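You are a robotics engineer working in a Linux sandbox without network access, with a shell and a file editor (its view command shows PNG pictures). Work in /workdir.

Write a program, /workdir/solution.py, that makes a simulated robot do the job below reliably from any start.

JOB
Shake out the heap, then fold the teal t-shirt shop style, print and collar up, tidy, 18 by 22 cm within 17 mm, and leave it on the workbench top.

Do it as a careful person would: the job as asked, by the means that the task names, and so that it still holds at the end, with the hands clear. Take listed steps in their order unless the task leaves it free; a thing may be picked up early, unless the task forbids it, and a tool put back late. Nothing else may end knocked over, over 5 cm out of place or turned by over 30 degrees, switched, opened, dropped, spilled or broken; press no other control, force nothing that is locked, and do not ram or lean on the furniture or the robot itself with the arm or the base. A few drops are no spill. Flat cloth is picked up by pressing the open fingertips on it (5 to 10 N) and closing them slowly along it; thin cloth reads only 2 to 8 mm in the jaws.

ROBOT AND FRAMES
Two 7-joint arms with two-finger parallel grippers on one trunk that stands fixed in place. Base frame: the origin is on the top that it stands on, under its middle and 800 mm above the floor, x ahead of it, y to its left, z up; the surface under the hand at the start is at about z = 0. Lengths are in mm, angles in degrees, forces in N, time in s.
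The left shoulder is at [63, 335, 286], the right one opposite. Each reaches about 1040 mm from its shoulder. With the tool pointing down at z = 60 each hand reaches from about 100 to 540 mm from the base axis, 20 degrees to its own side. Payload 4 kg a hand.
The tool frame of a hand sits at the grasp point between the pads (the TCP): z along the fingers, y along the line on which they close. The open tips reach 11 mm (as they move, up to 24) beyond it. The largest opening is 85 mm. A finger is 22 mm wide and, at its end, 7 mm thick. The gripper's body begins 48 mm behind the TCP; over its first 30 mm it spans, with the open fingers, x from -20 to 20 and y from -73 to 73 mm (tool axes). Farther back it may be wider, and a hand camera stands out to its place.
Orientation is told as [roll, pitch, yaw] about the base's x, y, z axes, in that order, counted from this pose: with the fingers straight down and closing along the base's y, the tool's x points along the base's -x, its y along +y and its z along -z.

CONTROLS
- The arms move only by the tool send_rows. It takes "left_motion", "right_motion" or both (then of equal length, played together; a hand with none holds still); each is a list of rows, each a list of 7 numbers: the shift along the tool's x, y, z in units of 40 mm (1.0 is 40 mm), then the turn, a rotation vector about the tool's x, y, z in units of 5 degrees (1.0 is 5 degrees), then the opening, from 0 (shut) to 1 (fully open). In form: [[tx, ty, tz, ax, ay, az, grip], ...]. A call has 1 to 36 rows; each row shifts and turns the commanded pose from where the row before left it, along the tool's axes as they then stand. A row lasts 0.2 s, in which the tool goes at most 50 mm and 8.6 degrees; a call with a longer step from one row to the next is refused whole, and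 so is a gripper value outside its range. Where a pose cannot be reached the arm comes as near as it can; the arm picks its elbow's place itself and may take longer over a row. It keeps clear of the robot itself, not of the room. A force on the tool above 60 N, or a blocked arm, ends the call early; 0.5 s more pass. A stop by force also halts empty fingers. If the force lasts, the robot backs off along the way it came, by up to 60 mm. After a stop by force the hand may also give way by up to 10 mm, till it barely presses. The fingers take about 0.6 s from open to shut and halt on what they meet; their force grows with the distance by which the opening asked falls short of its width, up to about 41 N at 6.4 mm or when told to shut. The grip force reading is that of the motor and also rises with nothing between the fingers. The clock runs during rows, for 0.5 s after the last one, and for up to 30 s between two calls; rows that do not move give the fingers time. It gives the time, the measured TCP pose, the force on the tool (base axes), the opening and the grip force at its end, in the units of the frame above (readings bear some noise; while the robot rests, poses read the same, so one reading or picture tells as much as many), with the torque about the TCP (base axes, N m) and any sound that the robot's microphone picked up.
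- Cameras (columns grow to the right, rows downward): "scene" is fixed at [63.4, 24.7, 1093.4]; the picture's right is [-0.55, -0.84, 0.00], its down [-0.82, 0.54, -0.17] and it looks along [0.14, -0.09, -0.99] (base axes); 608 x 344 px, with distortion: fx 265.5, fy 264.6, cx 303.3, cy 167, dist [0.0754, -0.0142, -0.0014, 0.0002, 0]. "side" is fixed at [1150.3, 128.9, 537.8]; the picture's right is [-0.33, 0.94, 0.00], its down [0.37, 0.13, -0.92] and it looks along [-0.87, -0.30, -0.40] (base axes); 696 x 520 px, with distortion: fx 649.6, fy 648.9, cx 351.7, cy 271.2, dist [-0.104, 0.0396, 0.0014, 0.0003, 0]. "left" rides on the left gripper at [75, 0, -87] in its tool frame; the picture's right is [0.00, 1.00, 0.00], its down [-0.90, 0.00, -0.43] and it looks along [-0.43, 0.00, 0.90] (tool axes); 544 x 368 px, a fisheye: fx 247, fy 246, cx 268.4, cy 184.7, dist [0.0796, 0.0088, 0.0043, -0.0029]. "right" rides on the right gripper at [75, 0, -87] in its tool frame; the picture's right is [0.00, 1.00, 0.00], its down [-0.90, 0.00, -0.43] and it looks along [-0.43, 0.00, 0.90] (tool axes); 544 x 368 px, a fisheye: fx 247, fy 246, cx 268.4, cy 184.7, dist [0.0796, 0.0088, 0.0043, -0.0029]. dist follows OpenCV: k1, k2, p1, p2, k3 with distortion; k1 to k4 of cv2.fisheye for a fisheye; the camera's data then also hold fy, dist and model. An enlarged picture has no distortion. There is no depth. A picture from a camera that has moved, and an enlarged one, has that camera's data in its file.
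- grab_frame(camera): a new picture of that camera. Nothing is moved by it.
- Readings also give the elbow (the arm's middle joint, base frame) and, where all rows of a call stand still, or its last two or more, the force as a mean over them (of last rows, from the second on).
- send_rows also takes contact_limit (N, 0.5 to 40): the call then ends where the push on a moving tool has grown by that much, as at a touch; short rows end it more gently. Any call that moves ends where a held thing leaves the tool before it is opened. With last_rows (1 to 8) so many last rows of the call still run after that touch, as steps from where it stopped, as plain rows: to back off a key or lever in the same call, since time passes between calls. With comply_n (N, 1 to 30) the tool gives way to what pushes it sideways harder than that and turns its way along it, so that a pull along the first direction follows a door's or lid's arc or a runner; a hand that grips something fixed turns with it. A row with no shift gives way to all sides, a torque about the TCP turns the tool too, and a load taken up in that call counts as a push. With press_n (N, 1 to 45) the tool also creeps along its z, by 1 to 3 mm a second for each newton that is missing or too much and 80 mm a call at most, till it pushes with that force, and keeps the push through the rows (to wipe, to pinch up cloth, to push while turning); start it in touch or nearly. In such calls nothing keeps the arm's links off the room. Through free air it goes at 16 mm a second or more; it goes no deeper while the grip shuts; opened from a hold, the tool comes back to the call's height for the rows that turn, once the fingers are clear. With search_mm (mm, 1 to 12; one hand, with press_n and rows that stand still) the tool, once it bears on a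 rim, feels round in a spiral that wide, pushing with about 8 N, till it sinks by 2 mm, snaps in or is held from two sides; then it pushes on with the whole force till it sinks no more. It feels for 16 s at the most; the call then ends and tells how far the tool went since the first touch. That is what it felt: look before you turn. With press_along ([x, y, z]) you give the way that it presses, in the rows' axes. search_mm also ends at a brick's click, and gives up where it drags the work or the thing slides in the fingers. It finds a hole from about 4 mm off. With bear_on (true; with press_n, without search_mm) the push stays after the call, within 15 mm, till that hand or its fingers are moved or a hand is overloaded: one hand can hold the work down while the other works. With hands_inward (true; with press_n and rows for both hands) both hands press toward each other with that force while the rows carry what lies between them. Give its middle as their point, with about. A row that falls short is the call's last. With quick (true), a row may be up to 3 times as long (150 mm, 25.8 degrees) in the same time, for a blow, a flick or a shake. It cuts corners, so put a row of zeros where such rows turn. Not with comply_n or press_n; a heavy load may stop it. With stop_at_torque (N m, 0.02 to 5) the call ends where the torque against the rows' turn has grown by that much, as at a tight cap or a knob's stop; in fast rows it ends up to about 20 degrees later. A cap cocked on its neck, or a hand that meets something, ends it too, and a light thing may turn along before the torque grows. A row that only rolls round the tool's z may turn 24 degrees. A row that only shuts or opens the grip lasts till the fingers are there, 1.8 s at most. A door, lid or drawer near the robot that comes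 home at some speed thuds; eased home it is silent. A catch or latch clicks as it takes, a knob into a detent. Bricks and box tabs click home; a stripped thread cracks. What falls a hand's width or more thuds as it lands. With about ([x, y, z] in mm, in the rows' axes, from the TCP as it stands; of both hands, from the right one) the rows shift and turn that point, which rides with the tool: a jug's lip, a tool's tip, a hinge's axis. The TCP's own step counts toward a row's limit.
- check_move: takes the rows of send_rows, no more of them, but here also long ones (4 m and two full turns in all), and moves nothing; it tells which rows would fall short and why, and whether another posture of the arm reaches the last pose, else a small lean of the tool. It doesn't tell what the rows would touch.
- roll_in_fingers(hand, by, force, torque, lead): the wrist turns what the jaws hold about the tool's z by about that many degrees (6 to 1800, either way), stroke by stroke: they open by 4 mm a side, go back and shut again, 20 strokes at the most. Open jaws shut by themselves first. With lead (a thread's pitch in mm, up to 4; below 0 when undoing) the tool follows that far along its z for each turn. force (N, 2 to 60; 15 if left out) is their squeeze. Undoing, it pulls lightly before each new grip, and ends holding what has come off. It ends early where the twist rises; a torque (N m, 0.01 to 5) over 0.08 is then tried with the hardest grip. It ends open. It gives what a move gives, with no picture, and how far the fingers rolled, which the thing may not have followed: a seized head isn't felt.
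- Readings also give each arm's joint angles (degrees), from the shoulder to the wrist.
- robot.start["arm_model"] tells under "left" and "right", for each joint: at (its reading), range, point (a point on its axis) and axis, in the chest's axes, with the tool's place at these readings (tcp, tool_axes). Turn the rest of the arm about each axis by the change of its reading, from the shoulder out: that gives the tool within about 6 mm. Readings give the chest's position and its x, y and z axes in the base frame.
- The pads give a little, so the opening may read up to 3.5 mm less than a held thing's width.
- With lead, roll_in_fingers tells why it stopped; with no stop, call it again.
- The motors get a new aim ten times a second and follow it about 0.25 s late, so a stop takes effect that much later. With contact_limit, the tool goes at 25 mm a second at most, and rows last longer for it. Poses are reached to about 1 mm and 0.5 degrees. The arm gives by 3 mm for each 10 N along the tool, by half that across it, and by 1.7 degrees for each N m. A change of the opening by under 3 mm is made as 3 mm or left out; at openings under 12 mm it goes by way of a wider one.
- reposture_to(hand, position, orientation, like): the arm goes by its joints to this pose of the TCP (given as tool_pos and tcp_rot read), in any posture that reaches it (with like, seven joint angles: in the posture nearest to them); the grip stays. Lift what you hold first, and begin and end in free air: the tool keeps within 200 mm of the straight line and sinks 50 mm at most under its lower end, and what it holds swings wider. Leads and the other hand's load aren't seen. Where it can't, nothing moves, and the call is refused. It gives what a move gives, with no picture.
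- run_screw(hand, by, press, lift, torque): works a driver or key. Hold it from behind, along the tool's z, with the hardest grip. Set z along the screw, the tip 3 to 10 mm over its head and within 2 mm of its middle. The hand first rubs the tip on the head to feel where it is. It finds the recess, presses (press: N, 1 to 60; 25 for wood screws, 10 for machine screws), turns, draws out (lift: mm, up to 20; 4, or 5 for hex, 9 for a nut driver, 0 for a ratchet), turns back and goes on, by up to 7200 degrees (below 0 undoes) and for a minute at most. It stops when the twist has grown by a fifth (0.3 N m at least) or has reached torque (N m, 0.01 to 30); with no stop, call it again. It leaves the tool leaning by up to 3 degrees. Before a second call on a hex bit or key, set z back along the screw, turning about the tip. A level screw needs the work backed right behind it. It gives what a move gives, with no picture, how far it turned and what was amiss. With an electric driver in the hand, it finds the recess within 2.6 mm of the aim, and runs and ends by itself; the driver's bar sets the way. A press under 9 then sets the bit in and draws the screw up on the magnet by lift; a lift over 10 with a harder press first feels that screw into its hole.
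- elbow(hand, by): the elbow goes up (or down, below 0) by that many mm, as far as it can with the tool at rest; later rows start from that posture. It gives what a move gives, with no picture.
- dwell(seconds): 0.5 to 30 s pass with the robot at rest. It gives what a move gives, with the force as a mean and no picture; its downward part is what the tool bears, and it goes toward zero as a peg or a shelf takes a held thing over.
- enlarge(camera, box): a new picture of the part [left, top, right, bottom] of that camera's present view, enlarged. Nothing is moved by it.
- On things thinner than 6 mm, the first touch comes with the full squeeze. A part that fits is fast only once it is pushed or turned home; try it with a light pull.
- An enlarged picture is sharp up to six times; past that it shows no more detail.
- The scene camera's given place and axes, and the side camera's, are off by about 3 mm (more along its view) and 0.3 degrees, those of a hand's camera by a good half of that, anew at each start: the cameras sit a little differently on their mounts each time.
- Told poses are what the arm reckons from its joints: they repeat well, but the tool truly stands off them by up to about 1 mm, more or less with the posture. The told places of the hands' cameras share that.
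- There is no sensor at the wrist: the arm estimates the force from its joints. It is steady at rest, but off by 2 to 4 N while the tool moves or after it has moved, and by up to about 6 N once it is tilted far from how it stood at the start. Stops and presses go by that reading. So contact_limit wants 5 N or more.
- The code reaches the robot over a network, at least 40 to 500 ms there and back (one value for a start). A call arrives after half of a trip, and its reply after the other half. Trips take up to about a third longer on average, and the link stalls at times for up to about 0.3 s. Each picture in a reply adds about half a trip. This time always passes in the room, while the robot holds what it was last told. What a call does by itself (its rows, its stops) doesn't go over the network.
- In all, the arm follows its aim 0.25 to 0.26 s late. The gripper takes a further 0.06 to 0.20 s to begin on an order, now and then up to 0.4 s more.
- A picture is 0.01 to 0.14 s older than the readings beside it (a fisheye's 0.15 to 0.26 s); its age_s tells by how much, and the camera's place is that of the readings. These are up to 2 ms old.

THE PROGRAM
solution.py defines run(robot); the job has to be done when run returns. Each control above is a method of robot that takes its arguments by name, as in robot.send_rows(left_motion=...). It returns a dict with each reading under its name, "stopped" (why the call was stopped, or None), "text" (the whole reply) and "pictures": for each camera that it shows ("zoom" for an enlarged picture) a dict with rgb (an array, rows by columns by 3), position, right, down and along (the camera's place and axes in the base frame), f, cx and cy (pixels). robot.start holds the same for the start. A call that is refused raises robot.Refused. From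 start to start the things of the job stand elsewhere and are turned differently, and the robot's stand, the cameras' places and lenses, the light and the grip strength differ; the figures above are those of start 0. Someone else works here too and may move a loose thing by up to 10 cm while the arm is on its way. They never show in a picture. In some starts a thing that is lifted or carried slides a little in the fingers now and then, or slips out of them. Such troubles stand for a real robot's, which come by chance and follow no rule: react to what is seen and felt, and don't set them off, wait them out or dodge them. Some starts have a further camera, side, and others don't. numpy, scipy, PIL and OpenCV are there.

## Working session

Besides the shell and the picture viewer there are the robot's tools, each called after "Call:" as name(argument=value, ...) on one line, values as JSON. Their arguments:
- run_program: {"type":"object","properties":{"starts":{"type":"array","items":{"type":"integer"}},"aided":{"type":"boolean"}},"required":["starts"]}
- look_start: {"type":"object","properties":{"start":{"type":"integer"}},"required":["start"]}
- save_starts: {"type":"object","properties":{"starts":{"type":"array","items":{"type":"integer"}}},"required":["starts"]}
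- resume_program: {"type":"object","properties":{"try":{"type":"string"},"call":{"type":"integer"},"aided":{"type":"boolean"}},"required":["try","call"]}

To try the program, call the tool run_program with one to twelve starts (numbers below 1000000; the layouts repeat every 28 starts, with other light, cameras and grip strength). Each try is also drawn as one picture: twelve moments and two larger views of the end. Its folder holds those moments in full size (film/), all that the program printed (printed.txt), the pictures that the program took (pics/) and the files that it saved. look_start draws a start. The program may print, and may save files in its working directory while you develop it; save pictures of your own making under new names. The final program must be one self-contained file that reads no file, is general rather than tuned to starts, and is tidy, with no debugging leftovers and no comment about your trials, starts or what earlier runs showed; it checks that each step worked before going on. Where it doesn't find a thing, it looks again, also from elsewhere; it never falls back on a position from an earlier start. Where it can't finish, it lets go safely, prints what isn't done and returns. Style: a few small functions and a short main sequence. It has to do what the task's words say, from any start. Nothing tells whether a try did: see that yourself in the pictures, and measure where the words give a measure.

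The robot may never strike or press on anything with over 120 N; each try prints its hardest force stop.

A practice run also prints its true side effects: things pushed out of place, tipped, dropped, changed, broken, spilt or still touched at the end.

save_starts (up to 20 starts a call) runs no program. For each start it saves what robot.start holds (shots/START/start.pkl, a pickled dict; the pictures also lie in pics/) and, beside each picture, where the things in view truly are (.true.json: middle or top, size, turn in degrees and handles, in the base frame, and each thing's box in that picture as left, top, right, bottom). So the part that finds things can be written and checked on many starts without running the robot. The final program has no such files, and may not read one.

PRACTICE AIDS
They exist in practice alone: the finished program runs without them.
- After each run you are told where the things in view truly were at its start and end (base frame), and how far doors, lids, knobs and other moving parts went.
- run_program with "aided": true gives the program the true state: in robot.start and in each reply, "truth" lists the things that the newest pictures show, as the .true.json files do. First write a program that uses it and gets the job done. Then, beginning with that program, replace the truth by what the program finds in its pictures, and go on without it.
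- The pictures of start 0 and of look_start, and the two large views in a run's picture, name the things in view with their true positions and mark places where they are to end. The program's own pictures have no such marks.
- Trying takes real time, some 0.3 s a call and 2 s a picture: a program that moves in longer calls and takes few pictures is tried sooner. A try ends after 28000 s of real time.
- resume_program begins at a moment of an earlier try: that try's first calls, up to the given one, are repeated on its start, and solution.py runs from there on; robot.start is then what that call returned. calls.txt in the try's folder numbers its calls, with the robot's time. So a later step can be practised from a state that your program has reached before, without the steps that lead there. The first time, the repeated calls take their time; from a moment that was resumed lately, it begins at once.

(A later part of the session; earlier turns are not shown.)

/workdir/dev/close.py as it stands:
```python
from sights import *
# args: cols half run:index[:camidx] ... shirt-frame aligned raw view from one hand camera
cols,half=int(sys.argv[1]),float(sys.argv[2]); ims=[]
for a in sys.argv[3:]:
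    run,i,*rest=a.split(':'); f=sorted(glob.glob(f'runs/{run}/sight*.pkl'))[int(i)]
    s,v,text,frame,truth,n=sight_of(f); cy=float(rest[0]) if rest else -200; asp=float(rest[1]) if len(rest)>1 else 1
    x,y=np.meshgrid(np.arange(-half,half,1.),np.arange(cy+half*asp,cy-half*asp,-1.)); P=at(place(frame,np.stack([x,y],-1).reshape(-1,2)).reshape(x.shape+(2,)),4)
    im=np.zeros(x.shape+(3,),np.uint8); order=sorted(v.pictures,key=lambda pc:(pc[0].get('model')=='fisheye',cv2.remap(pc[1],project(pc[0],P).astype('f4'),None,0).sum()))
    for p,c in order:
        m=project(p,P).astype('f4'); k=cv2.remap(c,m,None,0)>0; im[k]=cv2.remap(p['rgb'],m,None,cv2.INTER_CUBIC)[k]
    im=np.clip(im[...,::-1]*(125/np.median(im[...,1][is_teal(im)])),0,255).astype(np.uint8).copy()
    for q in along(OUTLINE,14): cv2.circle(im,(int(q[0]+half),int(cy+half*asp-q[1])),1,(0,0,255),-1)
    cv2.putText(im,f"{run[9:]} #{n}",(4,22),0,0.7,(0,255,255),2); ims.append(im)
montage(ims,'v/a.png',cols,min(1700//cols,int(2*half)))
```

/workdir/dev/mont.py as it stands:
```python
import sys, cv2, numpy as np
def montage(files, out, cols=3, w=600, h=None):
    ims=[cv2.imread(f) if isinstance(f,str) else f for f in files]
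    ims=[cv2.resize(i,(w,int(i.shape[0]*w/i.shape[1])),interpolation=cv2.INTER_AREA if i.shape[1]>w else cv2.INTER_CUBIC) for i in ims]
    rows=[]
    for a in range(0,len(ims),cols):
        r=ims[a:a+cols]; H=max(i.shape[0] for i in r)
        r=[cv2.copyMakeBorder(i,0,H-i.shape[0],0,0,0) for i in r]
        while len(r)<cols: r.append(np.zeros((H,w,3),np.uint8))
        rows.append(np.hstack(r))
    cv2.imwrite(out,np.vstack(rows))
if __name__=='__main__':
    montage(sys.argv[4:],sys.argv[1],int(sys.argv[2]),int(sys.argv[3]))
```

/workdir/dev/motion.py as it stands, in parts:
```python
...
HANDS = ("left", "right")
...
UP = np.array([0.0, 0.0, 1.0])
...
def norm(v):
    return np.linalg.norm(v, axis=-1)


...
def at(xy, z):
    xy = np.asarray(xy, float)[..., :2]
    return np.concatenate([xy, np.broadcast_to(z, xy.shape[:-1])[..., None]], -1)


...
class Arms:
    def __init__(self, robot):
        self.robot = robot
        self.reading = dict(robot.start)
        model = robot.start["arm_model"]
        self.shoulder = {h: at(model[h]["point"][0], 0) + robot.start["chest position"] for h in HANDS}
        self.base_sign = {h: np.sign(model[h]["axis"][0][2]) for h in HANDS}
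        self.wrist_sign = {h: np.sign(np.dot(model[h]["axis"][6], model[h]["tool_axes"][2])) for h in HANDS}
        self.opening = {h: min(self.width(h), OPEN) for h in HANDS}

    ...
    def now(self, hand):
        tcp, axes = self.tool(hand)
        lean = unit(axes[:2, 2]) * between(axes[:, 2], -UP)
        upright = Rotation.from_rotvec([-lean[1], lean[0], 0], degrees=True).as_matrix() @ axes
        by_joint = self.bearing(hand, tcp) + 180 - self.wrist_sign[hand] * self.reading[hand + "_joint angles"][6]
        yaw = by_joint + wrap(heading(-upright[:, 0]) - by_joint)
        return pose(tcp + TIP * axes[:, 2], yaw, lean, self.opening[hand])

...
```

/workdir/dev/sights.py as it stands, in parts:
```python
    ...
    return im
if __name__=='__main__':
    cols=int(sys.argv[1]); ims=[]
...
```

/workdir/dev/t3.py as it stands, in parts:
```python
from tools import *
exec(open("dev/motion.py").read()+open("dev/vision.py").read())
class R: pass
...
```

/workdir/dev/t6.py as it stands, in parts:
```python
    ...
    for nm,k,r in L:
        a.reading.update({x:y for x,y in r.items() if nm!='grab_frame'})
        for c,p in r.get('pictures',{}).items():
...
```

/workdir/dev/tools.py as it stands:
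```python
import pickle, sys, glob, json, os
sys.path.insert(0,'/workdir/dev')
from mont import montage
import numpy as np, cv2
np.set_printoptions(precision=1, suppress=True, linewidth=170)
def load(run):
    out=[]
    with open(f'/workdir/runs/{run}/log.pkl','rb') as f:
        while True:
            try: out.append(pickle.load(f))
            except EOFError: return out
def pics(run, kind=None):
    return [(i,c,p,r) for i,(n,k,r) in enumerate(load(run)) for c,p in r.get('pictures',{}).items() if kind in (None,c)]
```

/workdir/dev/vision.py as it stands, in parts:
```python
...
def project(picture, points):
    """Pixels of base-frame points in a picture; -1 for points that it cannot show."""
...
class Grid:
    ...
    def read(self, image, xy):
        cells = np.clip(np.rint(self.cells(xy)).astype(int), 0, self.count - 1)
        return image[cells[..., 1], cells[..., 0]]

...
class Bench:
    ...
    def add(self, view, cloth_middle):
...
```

View /workdir/v/a.png

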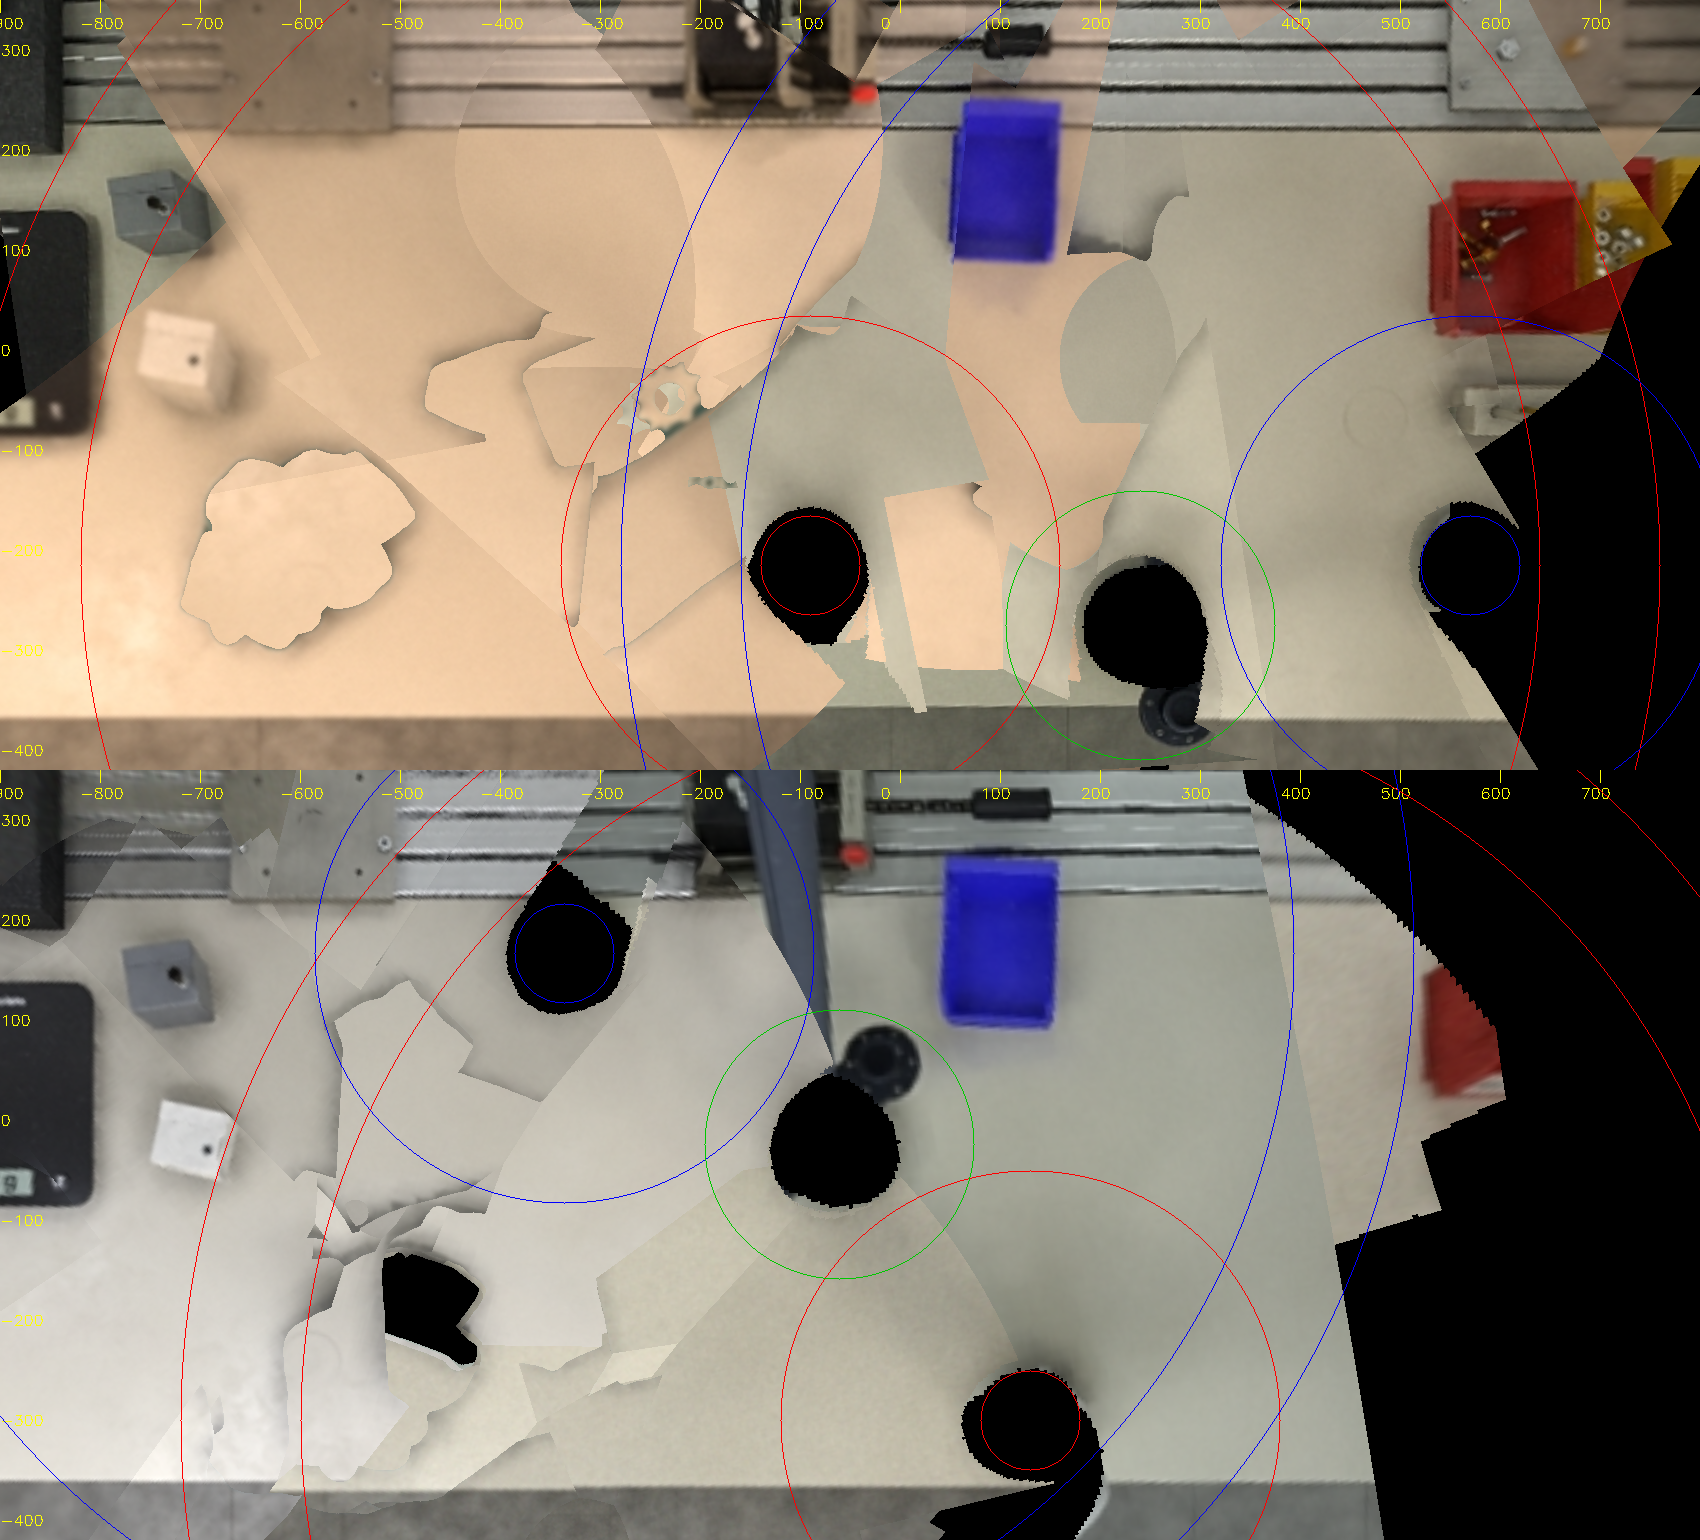

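```bash
cd /workdir && rm -f v/a.png; python3 dev/close.py 4 280 007_start0:3 007_start4:3 007_start10:3 007_start19:4 007_start19:7 007_start19:8 007_start0:6 007_start0:7
```

```text
(no output)
```

View /workdir/v/a.png

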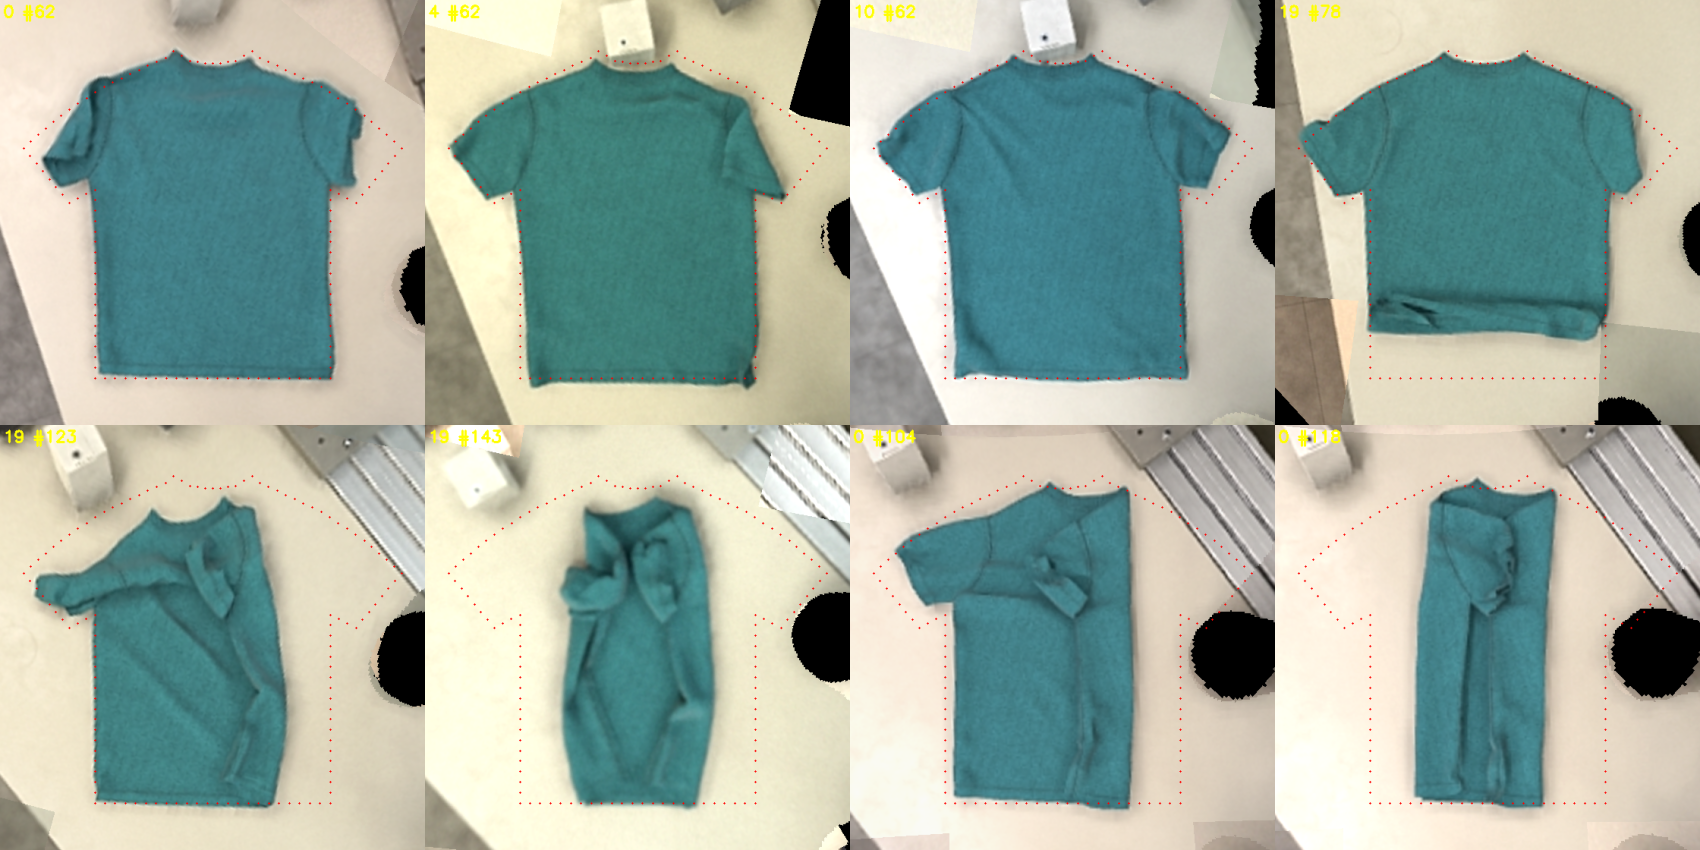

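```bash
cd /workdir && cat > dev/t7.py <<'E'
from tools import *
exec(open('dev/motion.py').read())
def chain(model,q,chest):
    pts=np.array(model['point']+[model['tcp']],float); ax=np.array(model['axis'],float); A=np.array(model['tool_axes'],float).T
    for i in range(7):
        R=Rotation.from_rotvec(ax[i]*(q[i]-model['at'][i]),degrees=True).as_matrix()
        pts[i+1:]=(pts[i+1:]-pts[i])@R.T+pts[i]; ax[i+1:]=ax[i+1:]@R.T; A=R@A
    return pts+chest,A
def segs(model,q,chest):
    p,A=chain(model,q,chest); cam=p[7]+A@[75,0,-87]
    return dict(base=(at(p[0],0),p[1]),upper=(p[1],p[3]),fore=(p[3],p[5]),wrist=(p[5],p[7]-48*A[:,2]),finger=(p[7]-48*A[:,2],p[7]+24*A[:,2]),cam=(cam,cam))
def sd(a,b): return norm(np.linspace(*a,40)[:,None]-np.linspace(*b,40)).min()
def nearest(S,T): return sorted((round(sd(a,b)),k,l) for k,a in S.items() for l,b in T.items())[:2]
MAST_={'mast':(np.zeros(3),UP*1000)}
if __name__=='__main__':
  rec=[]
  for run in sorted(os.listdir('runs'))[1:]:
    try: L=load(run)
    except Exception: continue
    st=L[0][2]; m=st['arm_model']; c=np.array(st['chest position'])
    for i,(n,k,r) in enumerate(L[1:],1):
        if 'left_joint angles' not in r or n=='grab_frame': continue
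        S={h:segs(m[h],r[h+'_joint angles'],c) for h in HANDS}
        t=r['text']; j=t.find('would meet')
        d=nearest(S['left'],S['right']); dm=sorted(nearest(S['left'],MAST_)+nearest(S['right'],MAST_))[:1]
        if j>=0 or (r.get('stopped') and '60 N' in r['stopped']) or (r.get('stopped') and 'block' in r['stopped']): print(run,i,t[j:j+75].split('\n')[0] if j>=0 else r['stopped'][:70],d,dm)
        else: rec.append((d[0],dm[0],run,i))
  print(sorted(rec)[:12]); print(sorted(rec,key=lambda x:x[1])[:12])
E
python3 dev/t7.py
```

```text
005_start12 37 stopped in row 14 (right hand): the arm was blocked (upper arm on some [(398, 'finger', 'base'), (400, 'wrist', 'base')] [(208, 'fore', 'mast')]
005_start13 37 would meet the other arm; short by 30.0 mm and 0.0 degrees) [(77, 'cam', 'base'), (143, 'cam', 'upper')] [(58, 'fore', 'mast')]
005_start19 8 stopped in row 21 (right hand): the arm was blocked (upper arm on some [(660, 'base', 'base'), (663, 'upper', 'base')] [(334, 'base', 'mast')]
006_start0 49 would meet the robot's body; short by 35.0 mm and 5.0 degrees) [(285, 'cam', 'upper'), (327, 'cam', 'base')] [(12, 'wrist', 'mast')]
006_start0 58 would meet the robot's body; short by 35.0 mm and 4.0 degrees) [(292, 'cam', 'upper'), (317, 'finger', 'upper')] [(9, 'wrist', 'mast')]
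006_start0 67 would meet the robot's body; short by 33.0 mm and 4.0 degrees) [(291, 'cam', 'upper'), (316, 'finger', 'upper')] [(7, 'wrist', 'mast')]
006_start10 42 would meet the robot's body; short by 20.0 mm and 0.0 degrees) [(357, 'fore', 'base'), (357, 'fore', 'upper')] [(20, 'fore', 'mast')]
006_start15 40 would meet the robot's body; short by 15.0 mm and 2.0 degrees) [(321, 'wrist', 'base'), (322, 'wrist', 'upper')] [(6, 'fore', 'mast')]
006_start15 42 would meet the robot's body; short by 10.0 mm and 0.0 degrees) [(320, 'wrist', 'base'), (320, 'wrist', 'upper')] [(15, 'wrist', 'mast')]
006_start15 51 would meet the robot's body; short by 28.0 mm and 1.0 degrees) [(379, 'cam', 'upper'), (403, 'cam', 'base')] [(55, 'cam', 'mast')]
006_start15 52 would meet the robot's body; short by 2.0 mm and 5.0 degrees) [(377, 'cam', 'upper'), (401, 'cam', 'base')] [(54, 'cam', 'mast')]
006_start15 60 would meet the robot's body; short by 24.0 mm and 2.0 degrees) [(345, 'cam', 'upper'), (374, 'cam', 'base')] [(37, 'finger', 'mast')]
006_start15 61 would meet the robot's body; short by 3.0 mm and 6.0 degrees) [(344, 'cam', 'upper'), (373, 'cam', 'base')] [(37, 'finger', 'mast')]
006_start15 69 would meet the robot's body; short by 27.0 mm and 2.0 degrees) [(341, 'cam', 'upper'), (369, 'cam', 'base')] [(33, 'finger', 'mast')]
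006_start15 70 would meet the robot's body; short by 3.0 mm and 6.0 degrees) [(339, 'cam', 'upper'), (367, 'cam', 'base')] [(33, 'finger', 'mast')]
006_start16 13 would meet the robot's body; short by 8.0 mm and 1.0 degrees) [(257, 'upper', 'cam'), (283, 'upper', 'finger')] [(12, 'fore', 'mast')]
006_start16 22 would meet the robot's body; short by 6.0 mm and 1.0 degrees) [(259, 'upper', 'cam'), (283, 'base', 'finger')] [(11, 'fore', 'mast')]
006_start16 31 would meet the robot's body; short by 6.0 mm and 1.0 degrees) [(260, 'upper', 'cam'), (282, 'upper', 'finger')] [(11, 'fore', 'mast')]
006_start16 40 would meet the robot's body; short by 6.0 mm and 1.0 degrees) [(258, 'upper', 'cam'), (281, 'upper', 'finger')] [(13, 'fore', 'mast')]
006_start16 49 would meet the robot's body; short by 6.0 mm and 1.0 degrees) [(258, 'upper', 'cam'), (280, 'upper', 'finger')] [(13, 'fore', 'mast')]
006_start18 40 would meet the robot's body; short by 12.0 mm and 2.0 degrees) [(303, 'wrist', 'base'), (303, 'wrist', 'upper')] [(5, 'fore', 'mast')]
006_start18 42 would meet the robot's body; short by 21.0 mm and 0.0 degrees) [(303, 'wrist', 'base'), (303, 'wrist', 'upper')] [(6, 'fore', 'mast')]
006_start18 87 stopped in row 4 (right hand): the force on the tool passed its limit  [(207, 'wrist', 'cam'), (232, 'finger', 'cam')] [(270, 'upper', 'mast')]
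006_start19 49 would meet the robot's body; short by 39.0 mm and 6.0 degrees) [(278, 'cam', 'upper'), (321, 'cam', 'base')] [(7, 'wrist', 'mast')]
006_start19 58 would meet the robot's body; short by 24.0 mm and 2.0 degrees) [(351, 'cam', 'upper'), (378, 'cam', 'base')] [(39, 'finger', 'mast')]
006_start19 59 would meet the robot's body; short by 2.0 mm and 5.0 degrees) [(351, 'cam', 'upper'), (377, 'cam', 'base')] [(39, 'finger', 'mast')]
006_start19 67 would meet the robot's body; short by 22.0 mm and 2.0 degrees) [(355, 'cam', 'upper'), (381, 'cam', 'base')] [(43, 'finger', 'mast')]
006_start19 68 would meet the robot's body; short by 2.0 mm and 5.0 degrees) [(354, 'cam', 'upper'), (380, 'cam', 'base')] [(41, 'finger', 'mast')]
006_start26 13 would meet the robot's body; short by 33.0 mm and 4.0 degrees) [(329, 'cam', 'upper'), (348, 'cam', 'base')] [(23, 'finger', 'mast')]
006_start26 22 would meet the robot's body; short by 37.0 mm and 4.0 degrees) [(330, 'cam', 'upper'), (353, 'cam', 'base')] [(29, 'finger', 'mast')]
006_start26 31 would meet the robot's body; short by 37.0 mm and 4.0 degrees) [(333, 'cam', 'upper'), (357, 'cam', 'base')] [(33, 'finger', 'mast')]
006_start26 69 would meet the other arm; short by 8.0 mm and 0.0 degrees) [(98, 'fore', 'base'), (98, 'fore', 'upper')] [(17, 'upper', 'mast')]
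006_start3 67 stopped in row 13 (right hand): the arm was blocked (upper arm on some [(343, 'wrist', 'wrist'), (345, 'finger', 'wrist')] [(113, 'cam', 'mast')]
006_start3 69 stopped in row 4 (right hand): the arm was blocked (upper arm on somet [(341, 'fore', 'fore'), (341, 'fore', 'wrist')] [(95, 'cam', 'mast')]
006_start3 76 stopped in row 14 (right hand): the arm was blocked (upper arm on some [(343, 'wrist', 'fore'), (343, 'wrist', 'wrist')] [(115, 'cam', 'mast')]
006_start3 78 stopped in row 4 (right hand): the arm was blocked; the commanded pose [(338, 'fore', 'fore'), (338, 'fore', 'wrist')] [(97, 'cam', 'mast')]
006_start4 85 stopped in row 12 (right hand): the arm was blocked (upper arm on some [(380, 'cam', 'wrist'), (390, 'finger', 'wrist')] [(109, 'cam', 'mast')]
006_start4 87 would meet the robot's body; short by 2.0 mm and 6.0 degrees) [(391, 'upper', 'fore'), (391, 'upper', 'wrist')] [(78, 'fore', 'mast')]
006_start6 66 would meet the robot's body; short by 19.0 mm and 1.0 degrees) [(371, 'upper', 'cam'), (385, 'base', 'cam')] [(51, 'finger', 'mast')]
006_start6 68 would meet the robot's body; short by 1.0 mm and 3.0 degrees) [(366, 'upper', 'cam'), (381, 'base', 'cam')] [(50, 'finger', 'mast')]
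006_start6 75 would meet the robot's body; short by 23.0 mm and 1.0 degrees) [(368, 'upper', 'cam'), (397, 'base', 'cam')] [(53, 'cam', 'mast')]
006_start6 77 would meet the robot's body; short by 2.0 mm and 5.0 degrees) [(366, 'upper', 'cam'), (394, 'base', 'cam')] [(53, 'cam', 'mast')]
007_start0 82 stopped in row 5 (right hand): the arm was blocked (upper arm on somet [(407, 'fore', 'base'), (407, 'fore', 'upper')] [(252, 'upper', 'mast')]
007_start10 65 would meet the robot's body; short by 7.0 mm and 1.0 degrees) [(493, 'finger', 'wrist'), (496, 'finger', 'finger')] [(327, 'upper', 'mast')]
007_start13 48 would meet the other arm; short by 12.0 mm and 2.0 degrees) [(49, 'fore', 'cam'), (49, 'wrist', 'cam')] [(212, 'upper', 'mast')]
007_start13 49 would meet the other arm; short by 36.0 mm and 7.0 degrees) [(49, 'fore', 'cam'), (49, 'wrist', 'cam')] [(212, 'upper', 'mast')]
007_start13 50 would meet the other arm; short by 43.0 mm and 2.0 degrees) [(47, 'fore', 'cam'), (47, 'wrist', 'cam')] [(139, 'upper', 'mast')]
007_start13 59 would meet the other arm; short by 7.0 mm and 2.0 degrees) [(55, 'fore', 'cam'), (55, 'wrist', 'cam')] [(212, 'upper', 'mast')]
007_start13 69 would meet the other arm; short by 6.0 mm and 1.0 degrees) [(52, 'fore', 'cam'), (52, 'wrist', 'cam')] [(210, 'upper', 'mast')]
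007_start13 79 would meet the other arm; short by 7.0 mm and 2.0 degrees) [(53, 'fore', 'cam'), (53, 'wrist', 'cam')] [(211, 'upper', 'mast')]
007_start3 53 stopped in row 20 (right hand): the force on the tool passed its limit [(53, 'cam', 'cam'), (93, 'wrist', 'cam')] [(267, 'fore', 'mast')]
[((53, 'fore', 'cam'), (139, 'upper', 'mast'), '007_start13', 51), ((55, 'wrist', 'cam'), (253, 'upper', 'mast'), '007_start13', 80), ((55, 'wrist', 'cam'), (258, 'upper', 'mast'), '007_start13', 70), ((56, 'wrist', 'cam'), (258, 'upper', 'mast'), '007_start13', 60), ((57, 'wrist', 'cam'), (258, 'upper', 'mast'), '007_start13', 71), ((58, 'wrist', 'cam'), (253, 'upper', 'mast'), '007_start13', 81), ((58, 'wrist', 'cam'), (258, 'upper', 'mast'), '007_start13', 61), ((76, 'cam', 'base'), (55, 'fore', 'mast'), '005_start13', 35), ((78, 'cam', 'cam'), (281, 'fore', 'mast'), '006_start10', 7), ((78, 'cam', 'cam'), (283, 'fore', 'mast'), '007_start10', 7), ((80, 'cam', 'cam'), (208, 'finger', 'mast'), '006_start3', 55), ((81, 'cam', 'cam'), (208, 'finger', 'mast'), '006_start3', 56)]
[((277, 'cam', 'upper'), (6, 'fore', 'mast'), '006_start0', 68), ((277, 'cam', 'upper'), (6, 'fore', 'mast'), '006_start0', 69), ((253, 'upper', 'cam'), (6, 'fore', 'mast'), '006_start16', 15), ((255, 'upper', 'cam'), (6, 'fore', 'mast'), '006_start16', 16), ((277, 'cam', 'upper'), (7, 'fore', 'mast'), '006_start0', 59), ((277, 'cam', 'upper'), (7, 'fore', 'mast'), '006_start0', 60), ((255, 'upper', 'cam'), (7, 'fore', 'mast'), '006_start16', 24), ((265, 'cam', 'upper'), (7, 'fore', 'mast'), '006_start19', 50), ((265, 'cam', 'upper'), (7, 'fore', 'mast'), '006_start19', 51), ((271, 'cam', 'upper'), (8, 'fore', 'mast'), '006_start0', 50), ((271, 'cam', 'upper'), (8, 'fore', 'mast'), '006_start0', 51), ((255,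 'upper', 'cam'), (8, 'fore', 'mast'), '006_start16', 25)]
```

```bash
cd /workdir && ls shots/*/pics/*side.png | tr '\n' ' '; rm -f v/a.png; python3 dev/mont.py v/a.png 2 800 start0/pics/000_side.png start0/pics/000_scene.png $(ls runs/006_start6/film/* | sed -n '9p;11p')
```

```text
shots/0/pics/000_side.png shots/1/pics/000_side.png shots/10/pics/000_side.png shots/11/pics/000_side.png shots/12/pics/000_side.png shots/13/pics/000_side.png shots/14/pics/000_side.png shots/15/pics/000_side.png shots/16/pics/000_side.png shots/17/pics/000_side.png shots/18/pics/000_side.png shots/19/pics/000_side.png shots/2/pics/000_side.png shots/20/pics/000_side.png shots/21/pics/000_side.png shots/22/pics/000_side.png shots/23/pics/000_side.png shots/24/pics/000_side.png shots/25/pics/000_side.png shots/26/pics/000_side.png shots/27/pics/000_side.png shots/28/pics/000_side.png shots/29/pics/000_side.png shots/3/pics/000_side.png shots/30/pics/000_side.png shots/31/pics/000_side.png shots/4/pics/000_side.png shots/5/pics/000_side.png shots/6/pics/000_side.png shots/7/pics/000_side.png shots/8/pics/000_side.png shots/9/pics/000_side.png 
```

View /workdir/v/a.png

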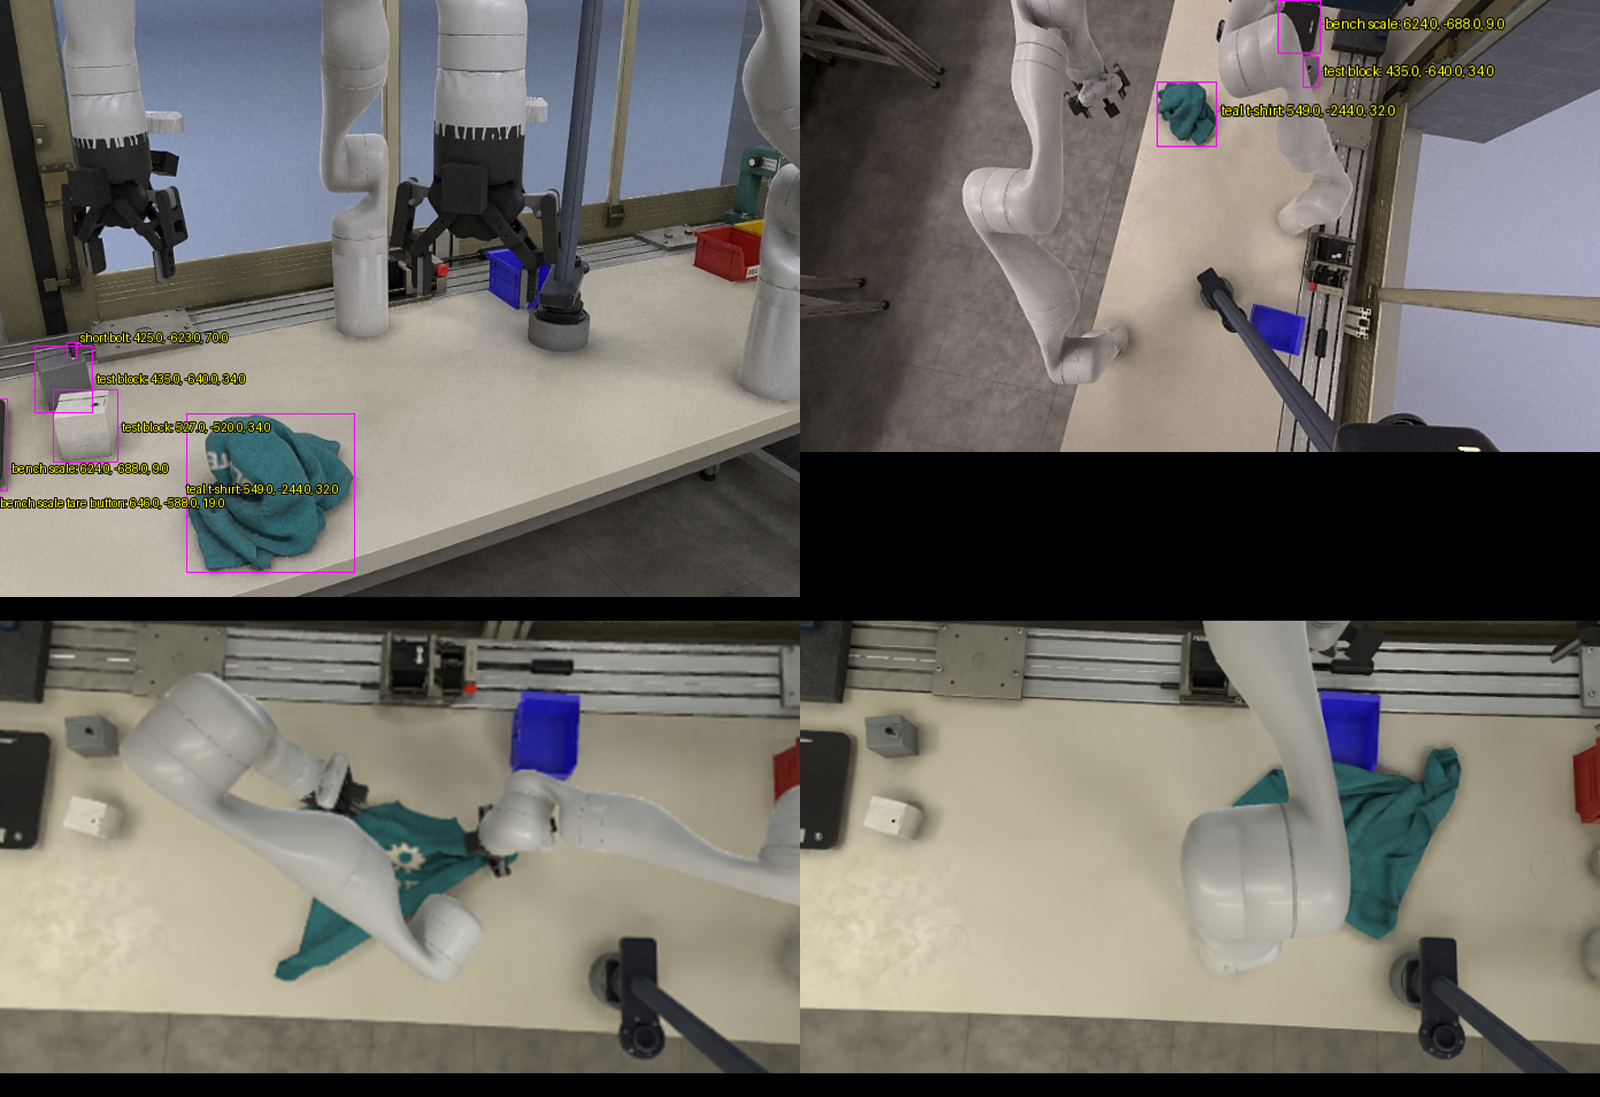

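```bash
cd /workdir && cat > dev/t8.py <<'E'
from t7 import *
exec(open('dev/vision.py').read())
ev=[]; free=[]
for run in sorted(os.listdir('runs'))[1:]:
    try: L=load(run)
    except Exception: continue
    st=L[0][2]; m=st['arm_model']; c=np.array(st['chest position'])
    for i,(n,k,r) in enumerate(L[1:],1):
        if 'left_joint angles' not in r or n=='grab_frame': continue
        for h in HANDS:
            S=segs(m[h],r[h+'_joint angles'],c)
            hit=any(l.startswith(h+' hand out') and "robot's body" in l for l in r['text'].split('\n'))
            P={k:np.linspace(*v,30) for k,v in S.items() if k!='base'}
            k,p=min(((k,v[np.argmin(norm(v[:,:2]-(-50,0)))]) for k,v in P.items()),key=lambda kp:norm(kp[1][:2]-(-50,0)))
            if hit: ev.append((run,i,h[0],k,p.round()))
seen=set()
for e in ev:
    key=tuple((e[4]/15).round())
    if key not in seen: seen.add(key); print(e)
# draw candidate lines
ims=[]
for s,cam in ((0,'side'),(6,'side'),(16,'side'),(2,'side'),(0,'scene'),(6,'scene')):
    p=pickle.load(open(f'shots/{s}/start.pkl','rb'))['pictures'][cam]; im=p['rgb'][...,::-1].copy()
    for x,col in ((0,(0,0,255)),(-50,(0,255,0)),(-100,(255,0,0))):
        for q in project(p,np.array([(x,0,z) for z in range(0,1000,50)],float)): cv2.circle(im,tuple(q.astype(int)),1,col,-1)
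    ims.append(im)
montage(ims,'v/a.png',3,560)
E
rm -f v/a.png; python3 dev/t8.py
```

```text
('006_start0', 49, 'l', 'fore', array([ -8.,  29., 683.]))
('006_start0', 58, 'l', 'wrist', array([  4.,  15., 643.]))
('006_start0', 67, 'l', 'wrist', array([  1.,  17., 659.]))
('006_start10', 42, 'l', 'fore', array([  2.,  19., 299.]))
('006_start15', 40, 'l', 'fore', array([-18.,  28., 434.]))
('006_start15', 42, 'l', 'fore', array([  4., -13., 316.]))
('006_start15', 51, 'l', 'cam', array([-52.,  15., 452.]))
('006_start15', 60, 'l', 'cam', array([-52., -20., 457.]))
('006_start15', 61, 'l', 'cam', array([-53., -21., 457.]))
('006_start15', 69, 'l', 'cam', array([-50., -23., 454.]))
('006_start16', 13, 'r', 'fore', array([ -9.,   8., 676.]))
('006_start16', 31, 'r', 'fore', array([-10.,   6., 674.]))
('006_start18', 40, 'l', 'fore', array([-16.,  22., 462.]))
('006_start18', 42, 'l', 'fore', array([-14.,  18., 453.]))
('006_start19', 49, 'l', 'fore', array([ -9.,  21., 683.]))
('006_start26', 13, 'l', 'cam', array([-42., -41., 446.]))
('006_start4', 87, 'r', 'fore', array([-70., -36., 643.]))
('006_start6', 66, 'r', 'cam', array([-55.,   7., 453.]))
('006_start6', 68, 'r', 'cam', array([-56.,  12., 451.]))
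('006_start6', 75, 'r', 'cam', array([-52.,  -6., 455.]))
('007_start10', 65, 'r', 'upper', array([  57., -334.,  286.]))
```

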